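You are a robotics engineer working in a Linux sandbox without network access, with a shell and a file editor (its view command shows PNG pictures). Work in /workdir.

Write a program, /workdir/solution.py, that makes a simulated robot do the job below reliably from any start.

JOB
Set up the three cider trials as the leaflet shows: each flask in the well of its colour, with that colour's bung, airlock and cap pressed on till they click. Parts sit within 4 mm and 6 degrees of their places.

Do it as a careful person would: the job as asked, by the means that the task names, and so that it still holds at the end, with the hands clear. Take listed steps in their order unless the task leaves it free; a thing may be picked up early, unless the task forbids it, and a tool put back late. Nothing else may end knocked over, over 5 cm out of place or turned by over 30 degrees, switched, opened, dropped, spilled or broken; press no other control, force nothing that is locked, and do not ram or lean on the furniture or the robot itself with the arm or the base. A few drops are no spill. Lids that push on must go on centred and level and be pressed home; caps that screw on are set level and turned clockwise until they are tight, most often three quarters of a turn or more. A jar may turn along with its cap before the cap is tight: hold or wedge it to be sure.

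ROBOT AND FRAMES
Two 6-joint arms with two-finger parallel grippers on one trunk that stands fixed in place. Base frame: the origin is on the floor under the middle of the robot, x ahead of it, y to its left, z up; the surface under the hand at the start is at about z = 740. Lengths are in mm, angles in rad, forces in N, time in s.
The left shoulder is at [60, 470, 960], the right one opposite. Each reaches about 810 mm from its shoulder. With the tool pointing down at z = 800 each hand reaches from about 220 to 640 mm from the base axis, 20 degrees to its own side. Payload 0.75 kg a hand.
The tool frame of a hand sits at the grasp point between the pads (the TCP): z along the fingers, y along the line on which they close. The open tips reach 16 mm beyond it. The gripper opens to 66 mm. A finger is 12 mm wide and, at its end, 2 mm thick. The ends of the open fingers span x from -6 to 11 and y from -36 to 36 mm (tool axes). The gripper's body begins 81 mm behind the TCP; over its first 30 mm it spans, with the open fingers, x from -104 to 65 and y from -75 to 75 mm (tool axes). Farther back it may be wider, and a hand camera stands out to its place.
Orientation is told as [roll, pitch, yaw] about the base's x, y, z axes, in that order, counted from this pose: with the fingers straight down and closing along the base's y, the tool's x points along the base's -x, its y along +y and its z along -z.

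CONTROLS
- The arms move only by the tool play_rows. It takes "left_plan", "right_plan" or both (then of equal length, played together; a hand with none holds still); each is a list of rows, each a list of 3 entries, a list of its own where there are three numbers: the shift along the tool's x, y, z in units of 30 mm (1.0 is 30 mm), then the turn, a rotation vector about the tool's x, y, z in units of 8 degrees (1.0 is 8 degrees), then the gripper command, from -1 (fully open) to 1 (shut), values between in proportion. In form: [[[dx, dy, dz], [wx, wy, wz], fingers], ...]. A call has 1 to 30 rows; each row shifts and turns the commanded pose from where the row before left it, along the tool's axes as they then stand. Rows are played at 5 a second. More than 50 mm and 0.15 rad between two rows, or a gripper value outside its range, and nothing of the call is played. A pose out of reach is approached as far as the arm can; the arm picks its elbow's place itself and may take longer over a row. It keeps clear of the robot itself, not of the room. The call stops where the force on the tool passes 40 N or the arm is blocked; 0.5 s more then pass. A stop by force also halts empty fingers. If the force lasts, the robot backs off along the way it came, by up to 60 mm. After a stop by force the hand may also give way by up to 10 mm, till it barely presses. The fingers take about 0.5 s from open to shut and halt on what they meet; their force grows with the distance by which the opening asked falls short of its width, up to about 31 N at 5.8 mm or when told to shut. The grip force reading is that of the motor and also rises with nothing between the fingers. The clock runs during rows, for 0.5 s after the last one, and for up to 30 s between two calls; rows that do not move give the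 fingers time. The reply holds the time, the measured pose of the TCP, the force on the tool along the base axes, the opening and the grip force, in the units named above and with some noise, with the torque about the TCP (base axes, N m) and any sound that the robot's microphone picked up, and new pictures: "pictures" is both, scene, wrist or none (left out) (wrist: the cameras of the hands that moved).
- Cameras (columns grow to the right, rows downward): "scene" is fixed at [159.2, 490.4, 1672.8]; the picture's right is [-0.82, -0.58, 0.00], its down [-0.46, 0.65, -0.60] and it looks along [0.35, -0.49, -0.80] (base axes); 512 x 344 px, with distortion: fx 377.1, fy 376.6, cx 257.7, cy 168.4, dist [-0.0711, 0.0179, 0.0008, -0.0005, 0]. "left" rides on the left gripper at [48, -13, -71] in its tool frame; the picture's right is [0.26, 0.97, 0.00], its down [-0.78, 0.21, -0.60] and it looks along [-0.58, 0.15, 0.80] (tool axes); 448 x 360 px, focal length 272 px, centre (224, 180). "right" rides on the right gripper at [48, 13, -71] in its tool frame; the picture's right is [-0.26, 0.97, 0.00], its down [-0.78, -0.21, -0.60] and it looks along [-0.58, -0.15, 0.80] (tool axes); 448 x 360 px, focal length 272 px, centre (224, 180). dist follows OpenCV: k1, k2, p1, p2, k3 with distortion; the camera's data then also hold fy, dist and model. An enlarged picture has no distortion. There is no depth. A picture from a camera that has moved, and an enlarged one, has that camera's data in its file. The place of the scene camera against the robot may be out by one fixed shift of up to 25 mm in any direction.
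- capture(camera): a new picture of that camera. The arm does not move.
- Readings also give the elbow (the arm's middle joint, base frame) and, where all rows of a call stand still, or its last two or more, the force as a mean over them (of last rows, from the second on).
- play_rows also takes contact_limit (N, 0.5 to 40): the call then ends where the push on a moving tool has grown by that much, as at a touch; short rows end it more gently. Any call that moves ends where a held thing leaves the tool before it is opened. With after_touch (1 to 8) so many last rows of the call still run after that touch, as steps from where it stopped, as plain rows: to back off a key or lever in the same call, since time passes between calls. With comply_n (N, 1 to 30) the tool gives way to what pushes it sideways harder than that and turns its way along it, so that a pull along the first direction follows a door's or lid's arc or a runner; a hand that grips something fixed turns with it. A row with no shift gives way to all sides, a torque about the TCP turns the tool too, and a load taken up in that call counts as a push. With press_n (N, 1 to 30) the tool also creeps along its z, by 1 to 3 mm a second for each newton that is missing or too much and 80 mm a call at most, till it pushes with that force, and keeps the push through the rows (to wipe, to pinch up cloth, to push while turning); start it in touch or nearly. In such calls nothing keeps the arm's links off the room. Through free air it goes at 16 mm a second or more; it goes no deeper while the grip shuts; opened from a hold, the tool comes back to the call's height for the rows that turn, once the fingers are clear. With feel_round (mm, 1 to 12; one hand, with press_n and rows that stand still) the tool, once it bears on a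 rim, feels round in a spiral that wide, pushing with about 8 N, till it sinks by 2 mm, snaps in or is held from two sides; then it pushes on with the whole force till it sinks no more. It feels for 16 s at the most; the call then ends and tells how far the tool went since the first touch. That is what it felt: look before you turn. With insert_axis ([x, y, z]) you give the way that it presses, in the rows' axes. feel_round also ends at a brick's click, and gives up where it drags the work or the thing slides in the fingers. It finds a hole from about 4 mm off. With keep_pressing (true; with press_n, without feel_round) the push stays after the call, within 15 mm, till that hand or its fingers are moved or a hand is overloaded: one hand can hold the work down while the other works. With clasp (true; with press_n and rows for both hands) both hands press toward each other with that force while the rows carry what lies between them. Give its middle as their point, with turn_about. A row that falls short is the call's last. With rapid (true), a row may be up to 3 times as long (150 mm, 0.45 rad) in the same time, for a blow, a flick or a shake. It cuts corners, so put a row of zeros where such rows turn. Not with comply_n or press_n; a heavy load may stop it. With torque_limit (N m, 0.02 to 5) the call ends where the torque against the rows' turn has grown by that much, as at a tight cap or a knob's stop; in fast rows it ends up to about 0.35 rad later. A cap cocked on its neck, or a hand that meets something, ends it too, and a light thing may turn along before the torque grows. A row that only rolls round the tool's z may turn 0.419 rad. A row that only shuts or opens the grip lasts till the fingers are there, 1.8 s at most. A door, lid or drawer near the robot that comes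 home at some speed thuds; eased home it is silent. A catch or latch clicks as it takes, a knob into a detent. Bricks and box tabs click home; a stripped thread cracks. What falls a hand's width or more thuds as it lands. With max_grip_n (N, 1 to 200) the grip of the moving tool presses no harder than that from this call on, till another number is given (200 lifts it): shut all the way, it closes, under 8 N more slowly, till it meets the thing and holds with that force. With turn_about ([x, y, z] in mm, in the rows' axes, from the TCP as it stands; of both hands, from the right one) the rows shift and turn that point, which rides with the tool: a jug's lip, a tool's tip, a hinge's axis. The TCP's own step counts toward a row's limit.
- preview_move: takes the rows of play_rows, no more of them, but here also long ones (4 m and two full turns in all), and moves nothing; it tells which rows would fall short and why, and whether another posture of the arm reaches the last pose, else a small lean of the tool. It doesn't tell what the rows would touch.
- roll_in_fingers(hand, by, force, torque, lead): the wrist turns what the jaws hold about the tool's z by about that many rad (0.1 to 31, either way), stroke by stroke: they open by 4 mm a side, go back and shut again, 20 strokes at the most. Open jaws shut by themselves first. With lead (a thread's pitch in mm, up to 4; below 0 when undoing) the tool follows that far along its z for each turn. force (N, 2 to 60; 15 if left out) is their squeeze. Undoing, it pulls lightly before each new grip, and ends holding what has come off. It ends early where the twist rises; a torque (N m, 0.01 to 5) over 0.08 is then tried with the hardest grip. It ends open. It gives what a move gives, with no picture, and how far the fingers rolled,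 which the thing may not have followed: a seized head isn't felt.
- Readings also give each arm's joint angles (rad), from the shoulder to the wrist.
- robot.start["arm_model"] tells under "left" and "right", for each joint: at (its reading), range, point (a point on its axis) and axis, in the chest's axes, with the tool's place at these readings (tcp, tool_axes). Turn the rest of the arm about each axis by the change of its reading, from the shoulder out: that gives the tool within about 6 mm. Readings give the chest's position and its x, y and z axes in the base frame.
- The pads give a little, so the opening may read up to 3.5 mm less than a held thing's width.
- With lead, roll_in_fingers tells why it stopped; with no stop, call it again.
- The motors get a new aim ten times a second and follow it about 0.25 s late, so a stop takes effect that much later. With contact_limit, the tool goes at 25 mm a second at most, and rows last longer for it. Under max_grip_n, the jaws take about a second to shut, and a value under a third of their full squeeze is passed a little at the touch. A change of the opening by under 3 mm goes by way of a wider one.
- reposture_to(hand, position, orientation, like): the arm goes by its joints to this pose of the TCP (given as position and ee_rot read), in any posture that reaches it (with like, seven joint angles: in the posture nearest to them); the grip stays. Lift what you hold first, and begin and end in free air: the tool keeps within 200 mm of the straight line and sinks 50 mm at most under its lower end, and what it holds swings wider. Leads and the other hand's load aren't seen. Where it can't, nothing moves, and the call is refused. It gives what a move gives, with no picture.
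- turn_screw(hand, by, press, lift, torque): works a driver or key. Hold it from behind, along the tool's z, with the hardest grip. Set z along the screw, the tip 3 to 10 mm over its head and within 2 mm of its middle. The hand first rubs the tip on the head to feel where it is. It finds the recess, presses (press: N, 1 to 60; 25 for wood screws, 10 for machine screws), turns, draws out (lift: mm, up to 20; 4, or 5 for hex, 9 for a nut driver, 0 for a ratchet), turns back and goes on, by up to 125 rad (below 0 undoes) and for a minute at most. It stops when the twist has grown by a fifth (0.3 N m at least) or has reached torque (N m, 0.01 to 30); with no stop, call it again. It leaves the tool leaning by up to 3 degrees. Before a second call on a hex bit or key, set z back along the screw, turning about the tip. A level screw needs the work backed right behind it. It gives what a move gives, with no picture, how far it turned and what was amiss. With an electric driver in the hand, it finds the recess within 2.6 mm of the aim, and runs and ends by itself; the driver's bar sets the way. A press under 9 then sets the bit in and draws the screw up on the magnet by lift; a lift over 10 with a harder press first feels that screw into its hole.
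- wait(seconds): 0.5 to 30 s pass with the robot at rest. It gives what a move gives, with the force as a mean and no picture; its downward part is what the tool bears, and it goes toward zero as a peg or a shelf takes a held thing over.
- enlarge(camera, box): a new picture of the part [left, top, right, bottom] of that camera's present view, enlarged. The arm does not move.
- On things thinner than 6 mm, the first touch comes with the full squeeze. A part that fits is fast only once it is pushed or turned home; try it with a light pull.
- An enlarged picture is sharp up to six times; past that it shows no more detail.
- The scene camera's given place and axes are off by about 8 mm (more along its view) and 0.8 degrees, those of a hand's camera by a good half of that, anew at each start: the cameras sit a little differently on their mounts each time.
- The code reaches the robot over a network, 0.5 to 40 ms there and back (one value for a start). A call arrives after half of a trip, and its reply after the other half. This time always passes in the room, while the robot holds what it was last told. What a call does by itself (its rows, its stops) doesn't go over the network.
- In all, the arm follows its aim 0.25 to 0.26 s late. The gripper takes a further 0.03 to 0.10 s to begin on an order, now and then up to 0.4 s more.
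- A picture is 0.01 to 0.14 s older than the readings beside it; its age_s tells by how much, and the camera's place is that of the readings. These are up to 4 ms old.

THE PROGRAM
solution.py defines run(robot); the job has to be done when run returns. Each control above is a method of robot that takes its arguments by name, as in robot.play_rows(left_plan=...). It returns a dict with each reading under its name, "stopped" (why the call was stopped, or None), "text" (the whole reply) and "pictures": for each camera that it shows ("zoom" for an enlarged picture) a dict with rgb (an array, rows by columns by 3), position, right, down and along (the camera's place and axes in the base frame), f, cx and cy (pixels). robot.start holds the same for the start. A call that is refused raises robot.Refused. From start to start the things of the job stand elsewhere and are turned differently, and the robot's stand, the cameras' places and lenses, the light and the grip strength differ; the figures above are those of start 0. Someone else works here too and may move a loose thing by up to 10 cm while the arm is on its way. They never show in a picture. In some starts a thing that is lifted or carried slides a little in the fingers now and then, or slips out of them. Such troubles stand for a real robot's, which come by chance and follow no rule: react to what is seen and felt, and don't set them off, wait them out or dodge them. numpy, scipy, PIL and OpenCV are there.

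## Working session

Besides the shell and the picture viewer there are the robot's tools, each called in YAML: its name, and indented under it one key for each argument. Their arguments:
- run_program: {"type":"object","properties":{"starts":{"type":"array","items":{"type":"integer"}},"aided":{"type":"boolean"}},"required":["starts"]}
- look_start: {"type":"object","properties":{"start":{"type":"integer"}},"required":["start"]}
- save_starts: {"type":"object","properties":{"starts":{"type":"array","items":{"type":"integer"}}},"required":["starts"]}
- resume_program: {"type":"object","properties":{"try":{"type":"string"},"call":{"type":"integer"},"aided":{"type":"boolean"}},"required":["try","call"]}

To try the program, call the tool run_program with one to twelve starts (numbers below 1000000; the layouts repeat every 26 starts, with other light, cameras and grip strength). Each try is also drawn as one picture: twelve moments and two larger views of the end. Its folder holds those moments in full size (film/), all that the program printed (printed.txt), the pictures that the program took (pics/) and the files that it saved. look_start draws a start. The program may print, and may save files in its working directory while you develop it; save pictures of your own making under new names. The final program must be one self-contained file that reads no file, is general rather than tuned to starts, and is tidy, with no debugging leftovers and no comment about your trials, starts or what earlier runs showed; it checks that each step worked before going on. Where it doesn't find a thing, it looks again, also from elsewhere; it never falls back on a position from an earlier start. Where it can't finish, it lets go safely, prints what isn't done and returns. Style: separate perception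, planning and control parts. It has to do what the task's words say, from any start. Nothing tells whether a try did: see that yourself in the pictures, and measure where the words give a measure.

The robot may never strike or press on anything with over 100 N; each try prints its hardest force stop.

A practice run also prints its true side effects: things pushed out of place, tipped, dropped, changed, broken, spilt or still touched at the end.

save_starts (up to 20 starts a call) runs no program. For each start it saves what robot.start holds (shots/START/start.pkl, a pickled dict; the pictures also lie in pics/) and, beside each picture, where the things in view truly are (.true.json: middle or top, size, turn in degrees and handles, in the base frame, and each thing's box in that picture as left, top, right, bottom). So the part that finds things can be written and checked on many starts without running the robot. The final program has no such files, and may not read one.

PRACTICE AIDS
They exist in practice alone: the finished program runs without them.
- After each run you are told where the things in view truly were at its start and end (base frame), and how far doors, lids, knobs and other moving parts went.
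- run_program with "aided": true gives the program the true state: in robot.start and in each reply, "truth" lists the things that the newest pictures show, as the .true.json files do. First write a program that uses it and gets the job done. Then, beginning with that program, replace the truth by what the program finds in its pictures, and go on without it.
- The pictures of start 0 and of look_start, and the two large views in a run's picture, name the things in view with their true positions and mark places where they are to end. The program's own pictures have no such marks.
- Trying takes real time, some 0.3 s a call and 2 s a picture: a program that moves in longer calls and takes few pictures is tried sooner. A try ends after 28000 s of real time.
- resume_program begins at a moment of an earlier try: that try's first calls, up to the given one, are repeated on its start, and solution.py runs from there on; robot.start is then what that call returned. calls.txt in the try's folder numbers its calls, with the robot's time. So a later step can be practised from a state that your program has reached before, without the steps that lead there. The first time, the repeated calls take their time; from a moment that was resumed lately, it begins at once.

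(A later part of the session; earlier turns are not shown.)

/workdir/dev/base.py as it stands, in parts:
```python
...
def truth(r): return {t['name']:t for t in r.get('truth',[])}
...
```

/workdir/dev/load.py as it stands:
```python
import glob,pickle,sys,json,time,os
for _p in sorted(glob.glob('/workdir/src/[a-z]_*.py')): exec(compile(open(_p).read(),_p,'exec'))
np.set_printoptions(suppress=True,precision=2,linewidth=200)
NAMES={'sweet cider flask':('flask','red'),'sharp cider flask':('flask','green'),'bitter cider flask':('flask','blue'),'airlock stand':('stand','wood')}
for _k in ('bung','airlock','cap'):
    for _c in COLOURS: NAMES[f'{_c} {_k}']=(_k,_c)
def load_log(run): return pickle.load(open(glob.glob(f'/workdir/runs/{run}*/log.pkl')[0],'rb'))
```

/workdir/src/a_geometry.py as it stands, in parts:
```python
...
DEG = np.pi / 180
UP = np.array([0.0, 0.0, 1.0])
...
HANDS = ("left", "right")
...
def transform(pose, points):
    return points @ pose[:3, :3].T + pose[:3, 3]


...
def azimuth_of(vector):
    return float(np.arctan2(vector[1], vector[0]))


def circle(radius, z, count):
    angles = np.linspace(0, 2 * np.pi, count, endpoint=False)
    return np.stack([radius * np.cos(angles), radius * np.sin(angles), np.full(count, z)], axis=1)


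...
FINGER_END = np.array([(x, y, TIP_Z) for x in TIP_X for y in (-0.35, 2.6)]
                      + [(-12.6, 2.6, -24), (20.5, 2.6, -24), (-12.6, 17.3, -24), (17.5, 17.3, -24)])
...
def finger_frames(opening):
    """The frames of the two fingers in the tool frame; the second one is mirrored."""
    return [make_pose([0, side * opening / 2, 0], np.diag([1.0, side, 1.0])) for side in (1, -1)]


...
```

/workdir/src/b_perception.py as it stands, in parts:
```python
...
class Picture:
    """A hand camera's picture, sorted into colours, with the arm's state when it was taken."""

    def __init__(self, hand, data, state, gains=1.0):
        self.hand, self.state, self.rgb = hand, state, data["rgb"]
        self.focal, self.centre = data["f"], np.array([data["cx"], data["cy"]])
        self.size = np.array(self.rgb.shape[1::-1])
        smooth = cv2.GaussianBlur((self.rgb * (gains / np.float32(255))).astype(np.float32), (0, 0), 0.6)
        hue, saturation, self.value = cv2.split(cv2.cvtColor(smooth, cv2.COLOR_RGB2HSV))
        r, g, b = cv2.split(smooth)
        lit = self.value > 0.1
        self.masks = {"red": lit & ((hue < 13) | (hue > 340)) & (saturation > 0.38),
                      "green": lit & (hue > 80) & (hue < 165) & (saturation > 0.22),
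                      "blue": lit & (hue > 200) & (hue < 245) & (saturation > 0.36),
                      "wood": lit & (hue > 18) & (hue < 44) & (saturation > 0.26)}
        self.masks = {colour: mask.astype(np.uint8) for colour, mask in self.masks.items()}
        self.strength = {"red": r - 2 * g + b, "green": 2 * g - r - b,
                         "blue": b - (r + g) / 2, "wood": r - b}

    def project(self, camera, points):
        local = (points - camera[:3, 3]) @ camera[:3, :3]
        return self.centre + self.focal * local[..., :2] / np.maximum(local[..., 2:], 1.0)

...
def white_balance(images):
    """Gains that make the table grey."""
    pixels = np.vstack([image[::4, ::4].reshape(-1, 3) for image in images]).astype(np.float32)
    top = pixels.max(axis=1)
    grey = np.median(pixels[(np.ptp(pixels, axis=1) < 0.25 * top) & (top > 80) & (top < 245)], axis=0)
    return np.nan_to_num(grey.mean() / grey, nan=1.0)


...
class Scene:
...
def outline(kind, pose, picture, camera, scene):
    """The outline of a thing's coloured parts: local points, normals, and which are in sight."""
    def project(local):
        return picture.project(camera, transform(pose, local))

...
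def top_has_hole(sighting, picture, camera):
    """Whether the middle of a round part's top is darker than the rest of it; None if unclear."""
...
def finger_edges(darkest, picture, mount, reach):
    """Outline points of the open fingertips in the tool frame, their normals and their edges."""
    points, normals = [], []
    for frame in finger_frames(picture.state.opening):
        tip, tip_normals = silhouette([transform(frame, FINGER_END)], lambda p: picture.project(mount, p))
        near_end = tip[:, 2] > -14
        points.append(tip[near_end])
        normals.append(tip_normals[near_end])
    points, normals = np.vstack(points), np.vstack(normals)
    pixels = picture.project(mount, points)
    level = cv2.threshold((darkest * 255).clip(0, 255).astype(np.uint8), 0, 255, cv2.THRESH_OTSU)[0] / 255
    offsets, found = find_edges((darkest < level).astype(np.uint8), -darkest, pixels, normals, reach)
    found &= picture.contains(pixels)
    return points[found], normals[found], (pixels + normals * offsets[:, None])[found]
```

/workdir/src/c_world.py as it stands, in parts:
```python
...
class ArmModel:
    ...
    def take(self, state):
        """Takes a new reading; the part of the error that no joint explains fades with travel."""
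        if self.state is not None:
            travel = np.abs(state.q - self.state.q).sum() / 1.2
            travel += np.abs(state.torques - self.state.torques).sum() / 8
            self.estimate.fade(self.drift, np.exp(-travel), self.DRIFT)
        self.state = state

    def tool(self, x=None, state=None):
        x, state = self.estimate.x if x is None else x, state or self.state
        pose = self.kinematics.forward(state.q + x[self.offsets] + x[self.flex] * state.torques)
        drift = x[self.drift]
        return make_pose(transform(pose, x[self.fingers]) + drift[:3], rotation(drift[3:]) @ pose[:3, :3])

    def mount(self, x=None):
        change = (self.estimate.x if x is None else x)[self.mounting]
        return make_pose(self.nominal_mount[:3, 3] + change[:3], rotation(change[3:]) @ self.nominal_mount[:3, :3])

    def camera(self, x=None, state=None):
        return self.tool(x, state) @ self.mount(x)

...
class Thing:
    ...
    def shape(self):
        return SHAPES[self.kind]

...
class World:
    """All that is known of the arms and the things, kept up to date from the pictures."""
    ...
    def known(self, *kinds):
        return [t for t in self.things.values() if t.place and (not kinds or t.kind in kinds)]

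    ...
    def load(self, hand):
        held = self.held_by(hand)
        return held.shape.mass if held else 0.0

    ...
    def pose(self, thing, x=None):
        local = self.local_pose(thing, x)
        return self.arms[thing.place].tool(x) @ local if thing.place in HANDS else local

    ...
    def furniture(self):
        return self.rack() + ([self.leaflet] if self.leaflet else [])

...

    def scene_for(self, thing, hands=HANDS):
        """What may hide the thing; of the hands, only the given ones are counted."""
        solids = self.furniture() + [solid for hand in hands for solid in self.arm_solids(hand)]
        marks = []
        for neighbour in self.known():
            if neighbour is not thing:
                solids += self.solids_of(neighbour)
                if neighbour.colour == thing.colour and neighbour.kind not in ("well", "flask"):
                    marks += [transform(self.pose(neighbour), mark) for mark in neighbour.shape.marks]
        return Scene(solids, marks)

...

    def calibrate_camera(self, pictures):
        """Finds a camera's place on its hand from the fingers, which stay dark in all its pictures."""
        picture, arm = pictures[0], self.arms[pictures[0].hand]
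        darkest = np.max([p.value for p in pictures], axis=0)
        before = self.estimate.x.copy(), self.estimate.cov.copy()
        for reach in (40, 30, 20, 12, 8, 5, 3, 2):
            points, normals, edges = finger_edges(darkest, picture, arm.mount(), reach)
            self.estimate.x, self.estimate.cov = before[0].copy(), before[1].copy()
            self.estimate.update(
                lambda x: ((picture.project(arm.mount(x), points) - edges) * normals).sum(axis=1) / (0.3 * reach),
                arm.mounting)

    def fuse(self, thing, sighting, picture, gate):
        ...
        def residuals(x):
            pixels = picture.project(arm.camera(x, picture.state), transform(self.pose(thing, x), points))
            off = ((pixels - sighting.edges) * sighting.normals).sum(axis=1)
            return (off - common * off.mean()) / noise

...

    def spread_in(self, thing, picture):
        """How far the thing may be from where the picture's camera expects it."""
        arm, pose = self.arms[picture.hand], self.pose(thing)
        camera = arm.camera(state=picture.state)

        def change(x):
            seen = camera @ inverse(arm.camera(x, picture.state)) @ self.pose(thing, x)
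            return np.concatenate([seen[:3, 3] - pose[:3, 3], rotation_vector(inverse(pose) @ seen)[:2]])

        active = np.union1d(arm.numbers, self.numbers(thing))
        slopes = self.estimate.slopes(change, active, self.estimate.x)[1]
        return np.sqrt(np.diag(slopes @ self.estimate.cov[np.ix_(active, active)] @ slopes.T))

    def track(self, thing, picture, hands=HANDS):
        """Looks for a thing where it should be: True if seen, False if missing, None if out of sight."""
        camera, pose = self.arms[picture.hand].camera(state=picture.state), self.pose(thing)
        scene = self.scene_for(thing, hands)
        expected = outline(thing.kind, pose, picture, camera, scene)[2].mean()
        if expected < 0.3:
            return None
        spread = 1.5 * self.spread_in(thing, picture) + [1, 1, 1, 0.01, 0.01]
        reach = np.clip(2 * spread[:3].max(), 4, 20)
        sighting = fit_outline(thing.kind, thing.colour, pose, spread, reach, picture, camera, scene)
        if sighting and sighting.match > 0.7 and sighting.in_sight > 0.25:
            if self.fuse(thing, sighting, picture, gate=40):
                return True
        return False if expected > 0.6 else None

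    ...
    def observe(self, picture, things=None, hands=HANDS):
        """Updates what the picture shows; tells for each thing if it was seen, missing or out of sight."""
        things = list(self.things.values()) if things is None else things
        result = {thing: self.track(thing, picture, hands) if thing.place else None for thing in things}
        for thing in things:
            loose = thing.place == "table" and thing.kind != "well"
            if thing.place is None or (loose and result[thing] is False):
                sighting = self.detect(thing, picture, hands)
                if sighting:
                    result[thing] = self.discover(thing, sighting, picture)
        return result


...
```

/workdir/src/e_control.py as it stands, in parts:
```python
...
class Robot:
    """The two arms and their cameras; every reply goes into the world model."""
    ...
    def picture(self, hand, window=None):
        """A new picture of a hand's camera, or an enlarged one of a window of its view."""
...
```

View /workdir/dev/m.png

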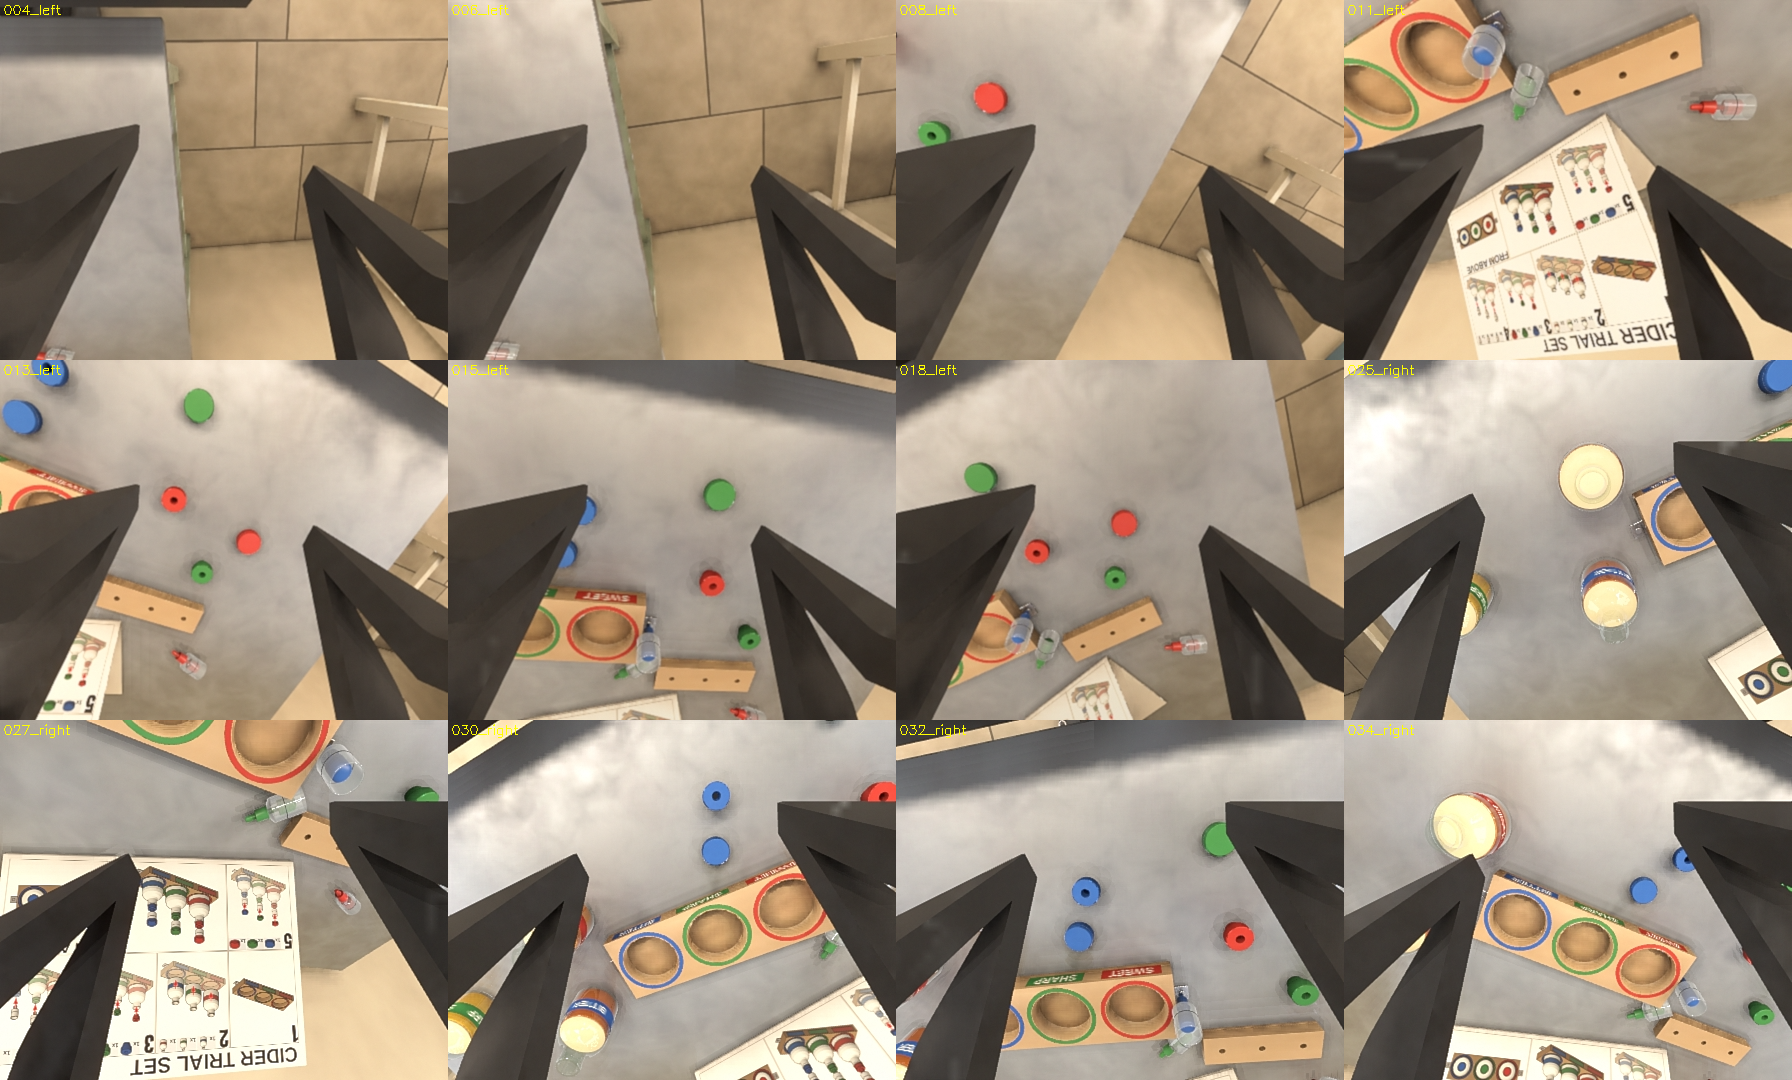

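```bash
cd /workdir; python - <<'E'
import re
p='src/c_world.py'; s=open(p).read()
s=s.replace('''    def tool(self, x=None, state=None):
        x, state = self.estimate.x if x is None else x, state or self.state
''','''    def tool(self, x=None):
        x, state = self.estimate.x if x is None else x, self.state
''')
s=s.replace('''    def camera(self, x=None, state=None):
        return self.tool(x, state) @ self.mount(x)''','''    def camera(self, x=None):
        return self.tool(x) @ self.mount(x)''')
s=s.replace('camera(x, picture.state)','camera(x)').replace('camera(state=picture.state)','camera()')
s=s.replace('''    def scene_for(self, thing, hands=HANDS):
        """What may hide the thing; of the hands, only the given ones are counted."""
        solids = self.furniture() + [solid for hand in hands for''','''    def scene_for(self, thing):
        """What may hide the thing."""
        solids = self.furniture() + [solid for hand in HANDS for''')
s=s.replace(', hands=HANDS','').replace('thing, hands)','thing)').replace('picture, hands)','picture)')
s=s.replace('''    def calibrate_camera(''','''    def recall(self, picture):
        """Puts the arms where they were when the picture was taken."""
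        for hand, state in picture.states.items():
            self.arms[hand].take(state)

    def calibrate_camera(''')
open(p,'w').write(s)
p='src/b_perception.py'; s=open(p).read()
s=s.replace("with the arm's state when it was taken","with the arms' states when it was taken")
s=s.replace('''hand, data, state, gains=1.0):
        self.hand, self.state, self.rgb = hand, state, data["rgb"]''','''hand, data, states, gains):
        self.hand, self.states, self.rgb = hand, states, data["rgb"]''')
s=s.replace('picture.state.opening','picture.states[picture.hand].opening')
open(p,'w').write(s)
E
cat > dev/surv.py <<'E'
exec(open('/workdir/dev/load.py').read())
class Fake:
    def __init__(s,start): s.start=start
def survey_from(run):
    log=load_log(run); world=World(log[0][2]); bot=Robot(Fake(log[0][2]),world); raw=[]; truth={}
    for name,k,r in log:
        bot.take(r)
        for t in r.get('truth') or []: truth[t['name']]=t
        if name=='capture' and len(raw)<14: raw.append((k['camera'],r['pictures'][k['camera']],{h:world.arms[h].state for h in HANDS}))
        if len(raw)==14: break
    for h in HANDS: world.gains[h]=white_balance([d['rgb'] for c,d,_ in raw if c==h])
    pics=[Picture(c,d,st,world.gains[c]) for c,d,st in raw]
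    for h in HANDS: world.calibrate_camera([p for p in pics if p.hand==h])
    return world,pics,truth
def errors(world,truth):
    out=[]
    for n,t in truth.items():
        if n not in NAMES: continue
        th=world.things[NAMES[n]]
        if not th.place: out.append(f'{th}:MISSING'); continue
        P=world.pose(th); c=transform(P,UP*th.shape.height/2); e=c-t['centre']; s=f'{th.colour[0]}{th.kind[0]}:{np.hypot(*e[:2]):.0f}'
        if th.kind=='airlock': s+=f'@{(azimuth_of(P[:3,2])/DEG-t["yaw"]+90+180)%360-180:.0f}'
        out.append(s)
    return ' '.join(out)
def draw(world,pic,k=1):
    im=cv2.resize(pic.rgb,None,fx=k,fy=k,interpolation=cv2.INTER_CUBIC); cam=world.arms[pic.hand].camera()
    for th in world.known():
        P=world.pose(th)
        if (P[:3,3]-cam[:3,3])@cam[:3,2]<30: continue
        pts,_,ok=outline(th.kind,P,pic,cam,world.scene_for(th))
        for (u,v),o in zip(pic.project(cam,transform(P,pts))*k,ok):
            if 0<=u<im.shape[1] and 0<=v<im.shape[0]: im[int(v),int(u)]=(255,255,0) if o else (255,0,255)
    for f in finger_frames(world.arms[pic.hand].state.opening):
        for u,v in pic.project(world.arms[pic.hand].mount(),transform(f,FINGER_END))*k: cv2.circle(im,(int(u),int(v)),1,(0,255,255))
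    return im
def sheet(ims,cols,path):
    ims=ims+[ims[0]*0]*(-len(ims)%cols)
    cv2.imwrite(path,np.vstack([np.hstack(ims[i:i+cols]) for i in range(0,len(ims),cols)])[...,::-1])
if __name__=='__main__':
  for run in sys.argv[1:]:
    t0=time.time(); world,pics,truth=survey_from(run+'/' if 0 else run); ims=[]
    wells=[t for t in world.things.values() if t.kind=='well']
    for things in (wells,None):
        for p in pics:
            world.recall(p); world.observe(p,things)
            if things is None: ims.append(draw(world,p))
    print(run,f'{time.time()-t0:.0f}s',errors(world,truth))
    print('   wells',[world.pose(w)[:3,3].round(1).tolist() for w in world.known('well')],truth.get('cider trial leaflet',{}).get('centre'),truth.get('cider trial leaflet',{}).get('yaw'))
    sheet(ims,4,f'/workdir/dev/sv_{run}.png')
E
sed -i "s#{run}\*/log.pkl#{run}/log.pkl#" dev/load.py
python dev/surv.py $(ls runs | grep 007)
```

```text
007_start0 8s red flask:MISSING gf:5 blue flask:MISSING rb:6 ra:8@-179 rc:6 gb:7 ga:5@0 green cap:MISSING bb:6 ba:6@-0 bc:7 ws:8
   wells [[540.0, -46.6, 772.3], [539.3, 63.0, 772.2], [540.5, -156.2, 772.3]] [807.0, -11.0, 873.0] -89.0
007_start12 8s rf:9 green flask:MISSING blue flask:MISSING rb:11 ra:15@1 red cap:MISSING gb:12 ga:12@0 gc:11 bb:9 ba:407@80 bc:9 ws:12
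   wells [[536.1, -145.6, 772.4], [535.3, -36.0, 772.4], [536.8, -255.3, 772.5]] [854.0, -78.0, 873.0] -73.0
007_start13 9s red flask:MISSING green flask:MISSING blue flask:MISSING rb:4 ra:3@-0 red cap:MISSING gb:4 ga:5@0 green cap:MISSING bb:2 ba:4@180 bc:3 ws:4
   wells [[544.9, -196.3, 772.3], [544.2, -86.7, 772.4], [545.3, -305.8, 772.5]] [846.0, -305.0, 873.0] -99.0
007_start16 6s red flask:MISSING green flask:MISSING blue flask:MISSING red bung:MISSING red airlock:MISSING red cap:MISSING green bung:MISSING green airlock:MISSING green cap:MISSING blue bung:MISSING blue airlock:MISSING blue cap:MISSING wood stand:MISSING
   wells [] [716.0, -263.0, 873.0] -90.0
007_start17 7s red flask:MISSING green flask:MISSING blue flask:MISSING rb:3 ra:2@0 rc:3 gb:3 ga:2@-0 gc:2 bb:3 ba:3@-0 bc:3 ws:3
   wells [[492.1, 101.3, 772.5], [492.3, 211.0, 772.4], [492.0, -8.4, 772.4]] [790.0, 117.0, 873.0] -80.0
007_start2 6s red flask:MISSING green flask:MISSING blue flask:MISSING rb:5 ra:6@-0 rc:5 gb:5 ga:5@-1 gc:4 bb:4 ba:4@2 blue cap:MISSING ws:5
   wells [[490.6, -97.8, 772.4], [490.4, 11.8, 772.5]] [800.0, -45.0, 873.0] -95.0
007_start20 7s red flask:MISSING green flask:MISSING bf:4 rb:5 ra:5@-0 rc:5 gb:3 ga:5@1 green cap:MISSING bb:5 ba:6@-180 bc:4 ws:6
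   wells [[541.1, -48.7, 772.4], [540.7, 60.9, 772.4], [541.6, -158.3, 772.4]] [830.0, -58.0, 873.0] -89.0
007_start23 7s red flask:MISSING green flask:MISSING blue flask:MISSING rb:1 ra:2@0 rc:2 gb:1 ga:4@-1 gc:2 bb:3 ba:0@0 bc:2 ws:2
   wells [[492.7, -1.3, 772.4], [493.1, 108.2, 772.4], [492.2, -110.9, 772.5]] [811.0, -23.0, 873.0] -94.0
007_start3 7s red flask:MISSING green flask:MISSING bf:4 rb:4 ra:6@0 rc:6 gb:5 ga:6@1 green cap:MISSING bb:6 ba:5@2 bc:5 ws:5
   wells [[498.9, 100.6, 772.4], [499.4, 210.3, 772.3], [498.3, -9.0, 772.4]] [779.0, 90.0, 873.0] -89.0
007_start5 8s red flask:MISSING green flask:MISSING blue flask:MISSING rb:6 ra:8@1 rc:3 green bung:MISSING ga:549@170 green cap:MISSING blue bung:MISSING ba:468@-166 bc:7 wood stand:MISSING
   wells [[494.5, -105.1, 772.4], [495.4, 4.5, 772.4], [493.5, -214.6, 772.5]] [791.0, -93.0, 873.0] -95.0
007_start8 6s red flask:MISSING green flask:MISSING blue flask:MISSING rb:10 ra:9@1 rc:9 gb:12 ga:10@2 gc:11 bb:13 ba:11@1 bc:10 ws:11
   wells [[553.1, 158.9, 772.4], [551.9, 268.7, 772.3], [554.2, 49.3, 772.5]] [856.0, 170.0, 873.0] -91.0
007_start9 6s rf:7 gf:7 blue flask:MISSING rb:8 ra:8@-178 red cap:MISSING gb:7 ga:8@-180 gc:8 bb:8 ba:7@-1 blue cap:MISSING ws:7
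   wells [[502.4, 0.2, 772.3], [502.4, 110.1, 772.3], [502.2, -109.4, 772.4]] [795.0, 48.0, 873.0] -95.0
```

View /workdir/dev/sv_007_start16.png

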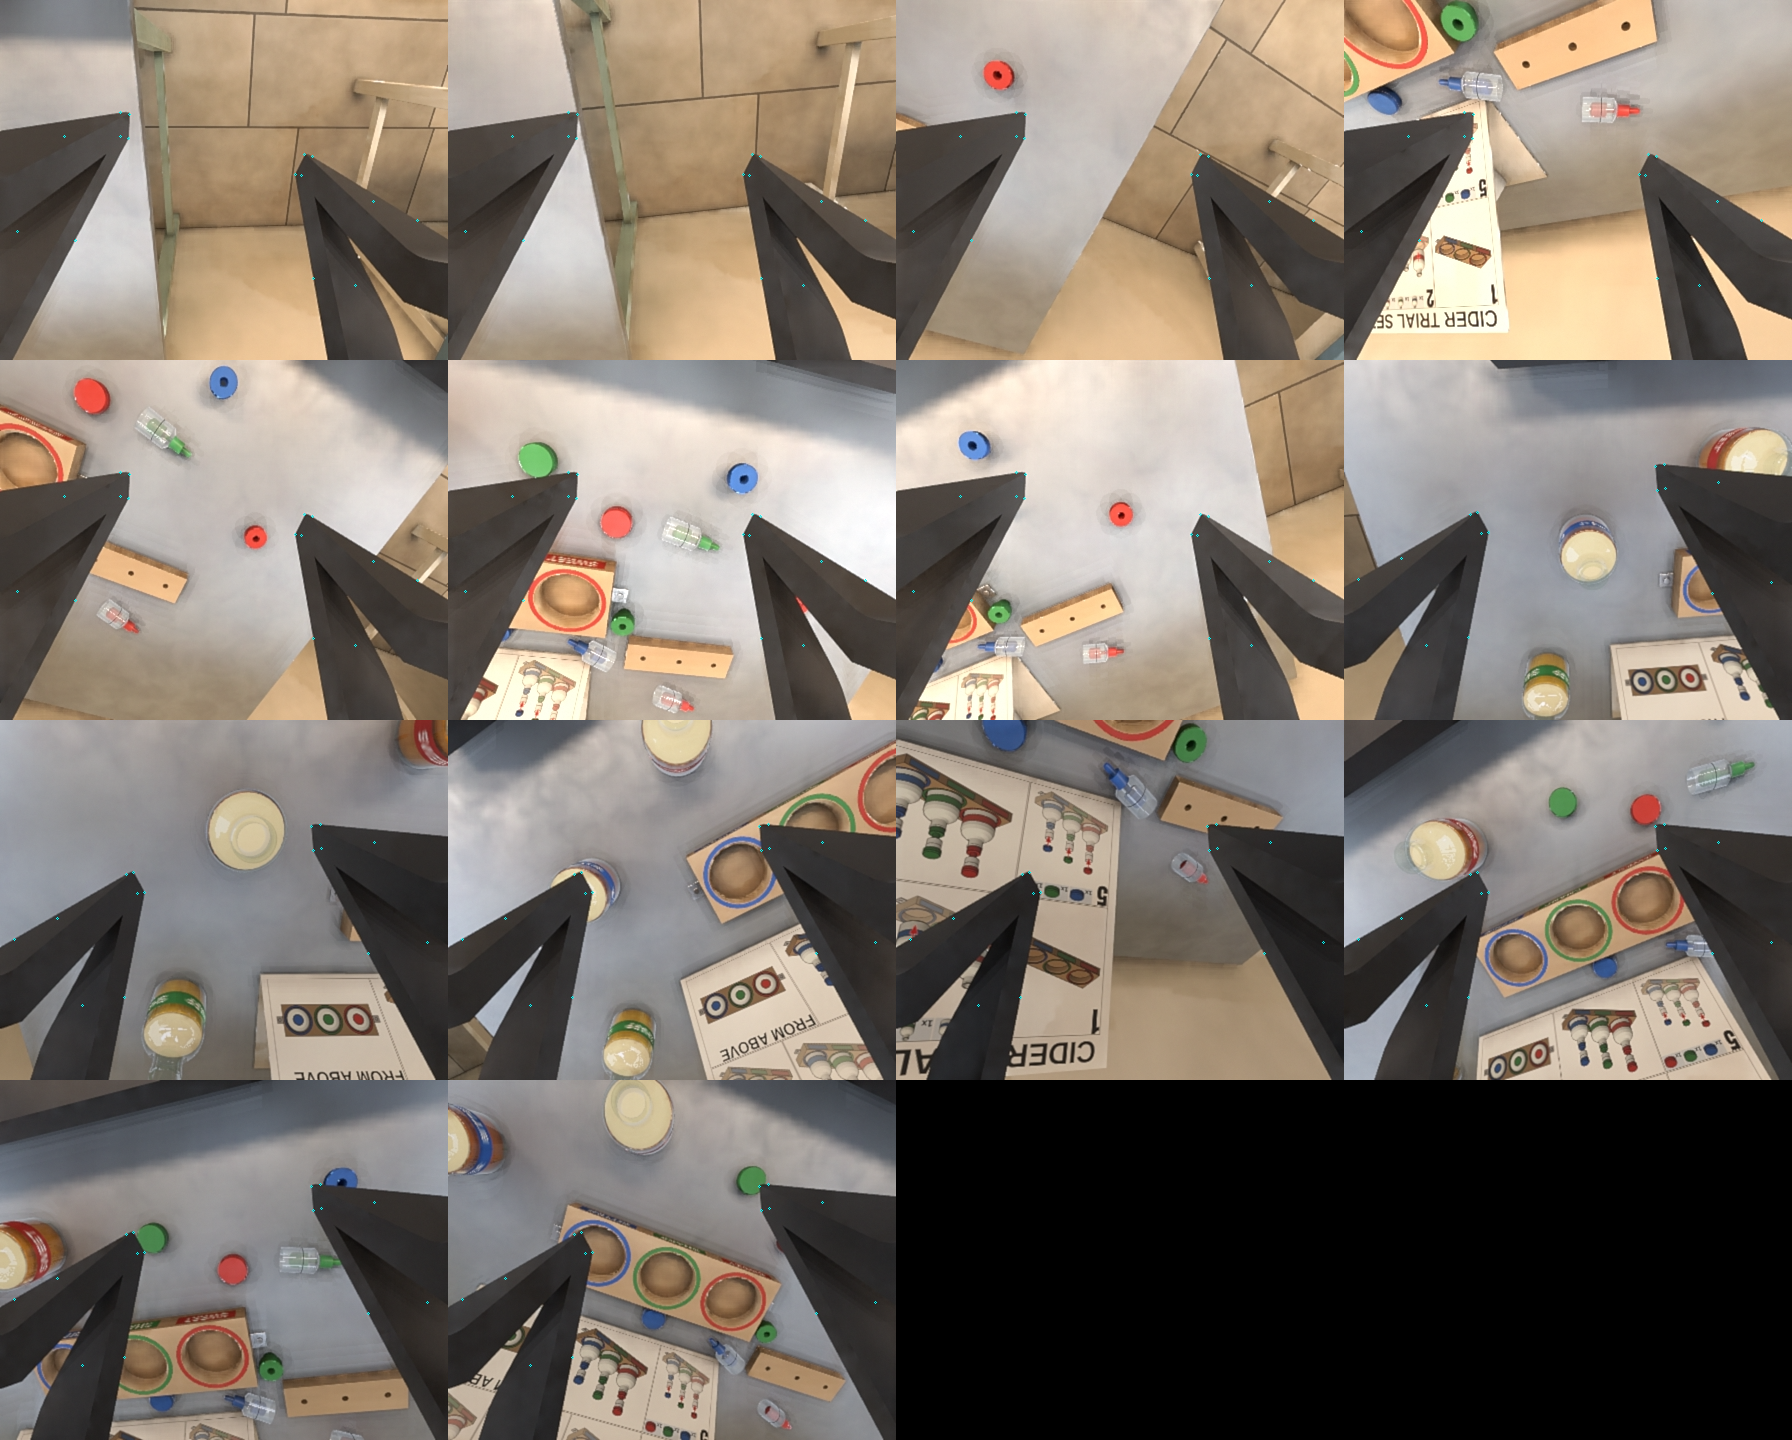

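```bash
cd /workdir; cat > dev/why.py <<'E'
exec(open('/workdir/dev/surv.py').read().split("if __name__")[0])
run=sys.argv[1]; names=[tuple(a.split(':')) for a in sys.argv[2:]]
world,pics,truth=survey_from(run)
_fit=fit_outline
def fit_outline(kind,colour,guess,spread,reach,picture,camera,scene):
    s=_fit(kind,colour,guess,spread,reach,picture,camera,scene)
    if (kind,colour) in names and (V or kind=='well'):
        print(pics.index(picture),kind,colour,guess[:3,3].round(),None if s is None else (s.pose[:3,3].round(),round(azimuth_of(s.pose[:3,2])/DEG),round(s.match,2),round(s.in_sight,2),round(s.scale,2),top_has_hole(s,picture,camera) if kind in('cap','bung') else ''))
    return s
wells=[t for t in world.things.values() if t.kind=='well']
print(world.gains)
for things in (wells,None):
    V=things is None
    for p in pics:
        world.recall(p); world.observe(p,things)
E
python dev/why.py 007_start16 well:red well:green well:blue | head -24; python dev/why.py 007_start13 flask:red cap:red cap:green | head -50
```

```text
{'left': array([0.96, 1.  , 1.04], dtype=float32), 'right': array([1., 1., 1.], dtype=float32)}
3 well red [490. -90. 772.] None
4 well red [487. -93. 772.] None
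5 well red [490. -93. 772.] None
6 well red [484. -93. 772.] None
7 well green [ 709. -606.  772.] None
7 well red [ 304. -327.  772.] None
8 well green [ 703. -600.  772.] None
9 well green [ 508. -222.  772.] None
9 well red [ 502. -114.  772.] None
9 well blue [ 511. -327.  772.] None
10 well red [511. -93. 772.] None
11 well green [ 523. -201.  772.] None
11 well red [520. -87. 772.] None
11 well blue [ 523. -312.  772.] None
12 well green [ 526. -195.  772.] None
12 well red [526. -81. 772.] None
13 well green [ 520. -201.  772.] None
13 well red [517. -90. 772.] None
13 well blue [ 523. -312.  772.] None
3 well red [490. -90. 772.] None
4 well red [487. -93. 772.] None
5 well red [490. -93. 772.] None
6 well red [484. -93. 772.] None
{'left': array([0.97, 0.99, 1.03], dtype=float32), 'right': array([1.  , 1.01, 0.98], dtype=float32)}
2 flask red [482. 268. 740.] None
2 flask red [474. 256. 740.] None
2 flask red [491. 280. 740.] None
3 flask red [537. -97. 740.] (array([536., -65., 740.]), 43, 0.39, 1.0, np.float64(0.92), '')
3 flask red [ 523. -101.  740.] (array([539., -73., 741.]), 47, 0.16, 1.0, np.float64(0.94), '')
3 flask red [552. -93. 740.] (array([536., -66., 739.]), 108, 0.39, 1.0, np.float64(0.89), '')
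4 flask red [336.  32. 740.] None
4 flask red [321.  33. 740.] None
4 flask red [351.  30. 740.] None
4 flask red [511. -97. 740.] None
4 flask red [ 500. -107.  740.] None
4 flask red [523. -88. 740.] None
4 flask red [547. 113. 740.] None
4 flask red [548.  98. 740.] None
4 flask red [546. 127. 740.] None
4 flask red [477. 282. 740.] None
4 flask red [489. 273. 740.] None
4 flask red [465. 291. 740.] None
4 cap red [538. 112. 740.] (array([554., 114., 710.]), -36, 0.87, 1.0, np.float64(0.64), True)
4 cap red [472. 276. 740.] (array([480., 286., 723.]), 32, 0.7, 1.0, np.float64(0.62), False)
5 flask red [494. -67. 740.] (array([503., -70., 741.]), 33, 0.11, 1.0, np.float64(0.78), '')
5 flask red [490. -81. 740.] (array([498., -85., 741.]), -97, 0.17, 0.87, np.float64(0.79), '')
5 flask red [497. -52. 740.] None
5 flask red [552. -92. 740.] (array([523., -83., 746.]), -13, 0.27, 1.0, np.float64(0.75), '')
5 flask red [ 548. -107.  740.] (array([528., -87., 742.]), 105, 0.27, 1.0, np.float64(0.75), '')
5 flask red [556. -78. 740.] (array([526., -80., 744.]), -33, 0.32, 1.0, np.float64(0.74), '')
5 flask red [532. 114. 740.] None
5 flask red [539. 100. 740.] None
5 flask red [526. 127. 740.] None
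5 cap green [ 663. -138.  740.] (array([ 673., -141.,  732.]), 156, 0.43, 1.0, np.float64(0.63), True)
6 flask red [487. 282. 740.] None
6 flask red [490. 268. 740.] None
6 flask red [484. 297. 740.] None
6 flask red [571. -76. 740.] (array([546., -73., 741.]), -176, 0.67, 0.53, np.float64(0.62), '')
6 flask red [559. -85. 740.] (array([546., -74., 741.]), 171, 0.67, 0.53, np.float64(0.62), '')
6 flask red [583. -68. 740.] (array([546., -72., 742.]), -172, 0.67, 0.53, np.float64(0.61), '')
6 cap green [ 660. -146.  740.] (array([ 667., -154.,  731.]), 123, 0.54, 1.0, np.float64(0.53), True)
6 cap red [472. 278. 740.] (array([480., 281., 723.]), -119, 0.97, 1.0, np.float64(0.66), False)
8 flask red [ 394. -320.  740.] (array([ 414., -316.,  740.]), -61, 1.0, 0.32, np.float64(1.0), '')
8 flask red [ 409. -321.  740.] (array([ 414., -316.,  740.]), -62, 1.0, 0.32, np.float64(0.98), '')
8 flask red [ 379. -319.  740.] (array([ 414., -316.,  740.]), -61, 1.0, 0.32, np.float64(1.02), '')
9 flask red [ 529. -109.  740.] (array([ 531., -107.,  740.]), 53, 0.41, 0.44, np.float64(0.84), '')
9 flask red [ 542. -116.  740.] (array([ 531., -107.,  740.]), 81, 0.41, 0.44, np.float64(0.82), '')
9 flask red [ 516. -101.  740.] None
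9 cap green [ 416. -183.  740.] (array([ 418., -177.,  726.]), -74, 1.0, 1.0, np.float64(0.8), False)
10 flask red [588. -67. 740.] None
10 flask red [596. -79. 740.] None
10 flask red [580. -54. 740.] None
10 flask red [ 825. -238.  740.] (array([ 838., -226.,  739.]), -110, 0.26, 0.69, np.float64(0.72), '')
```

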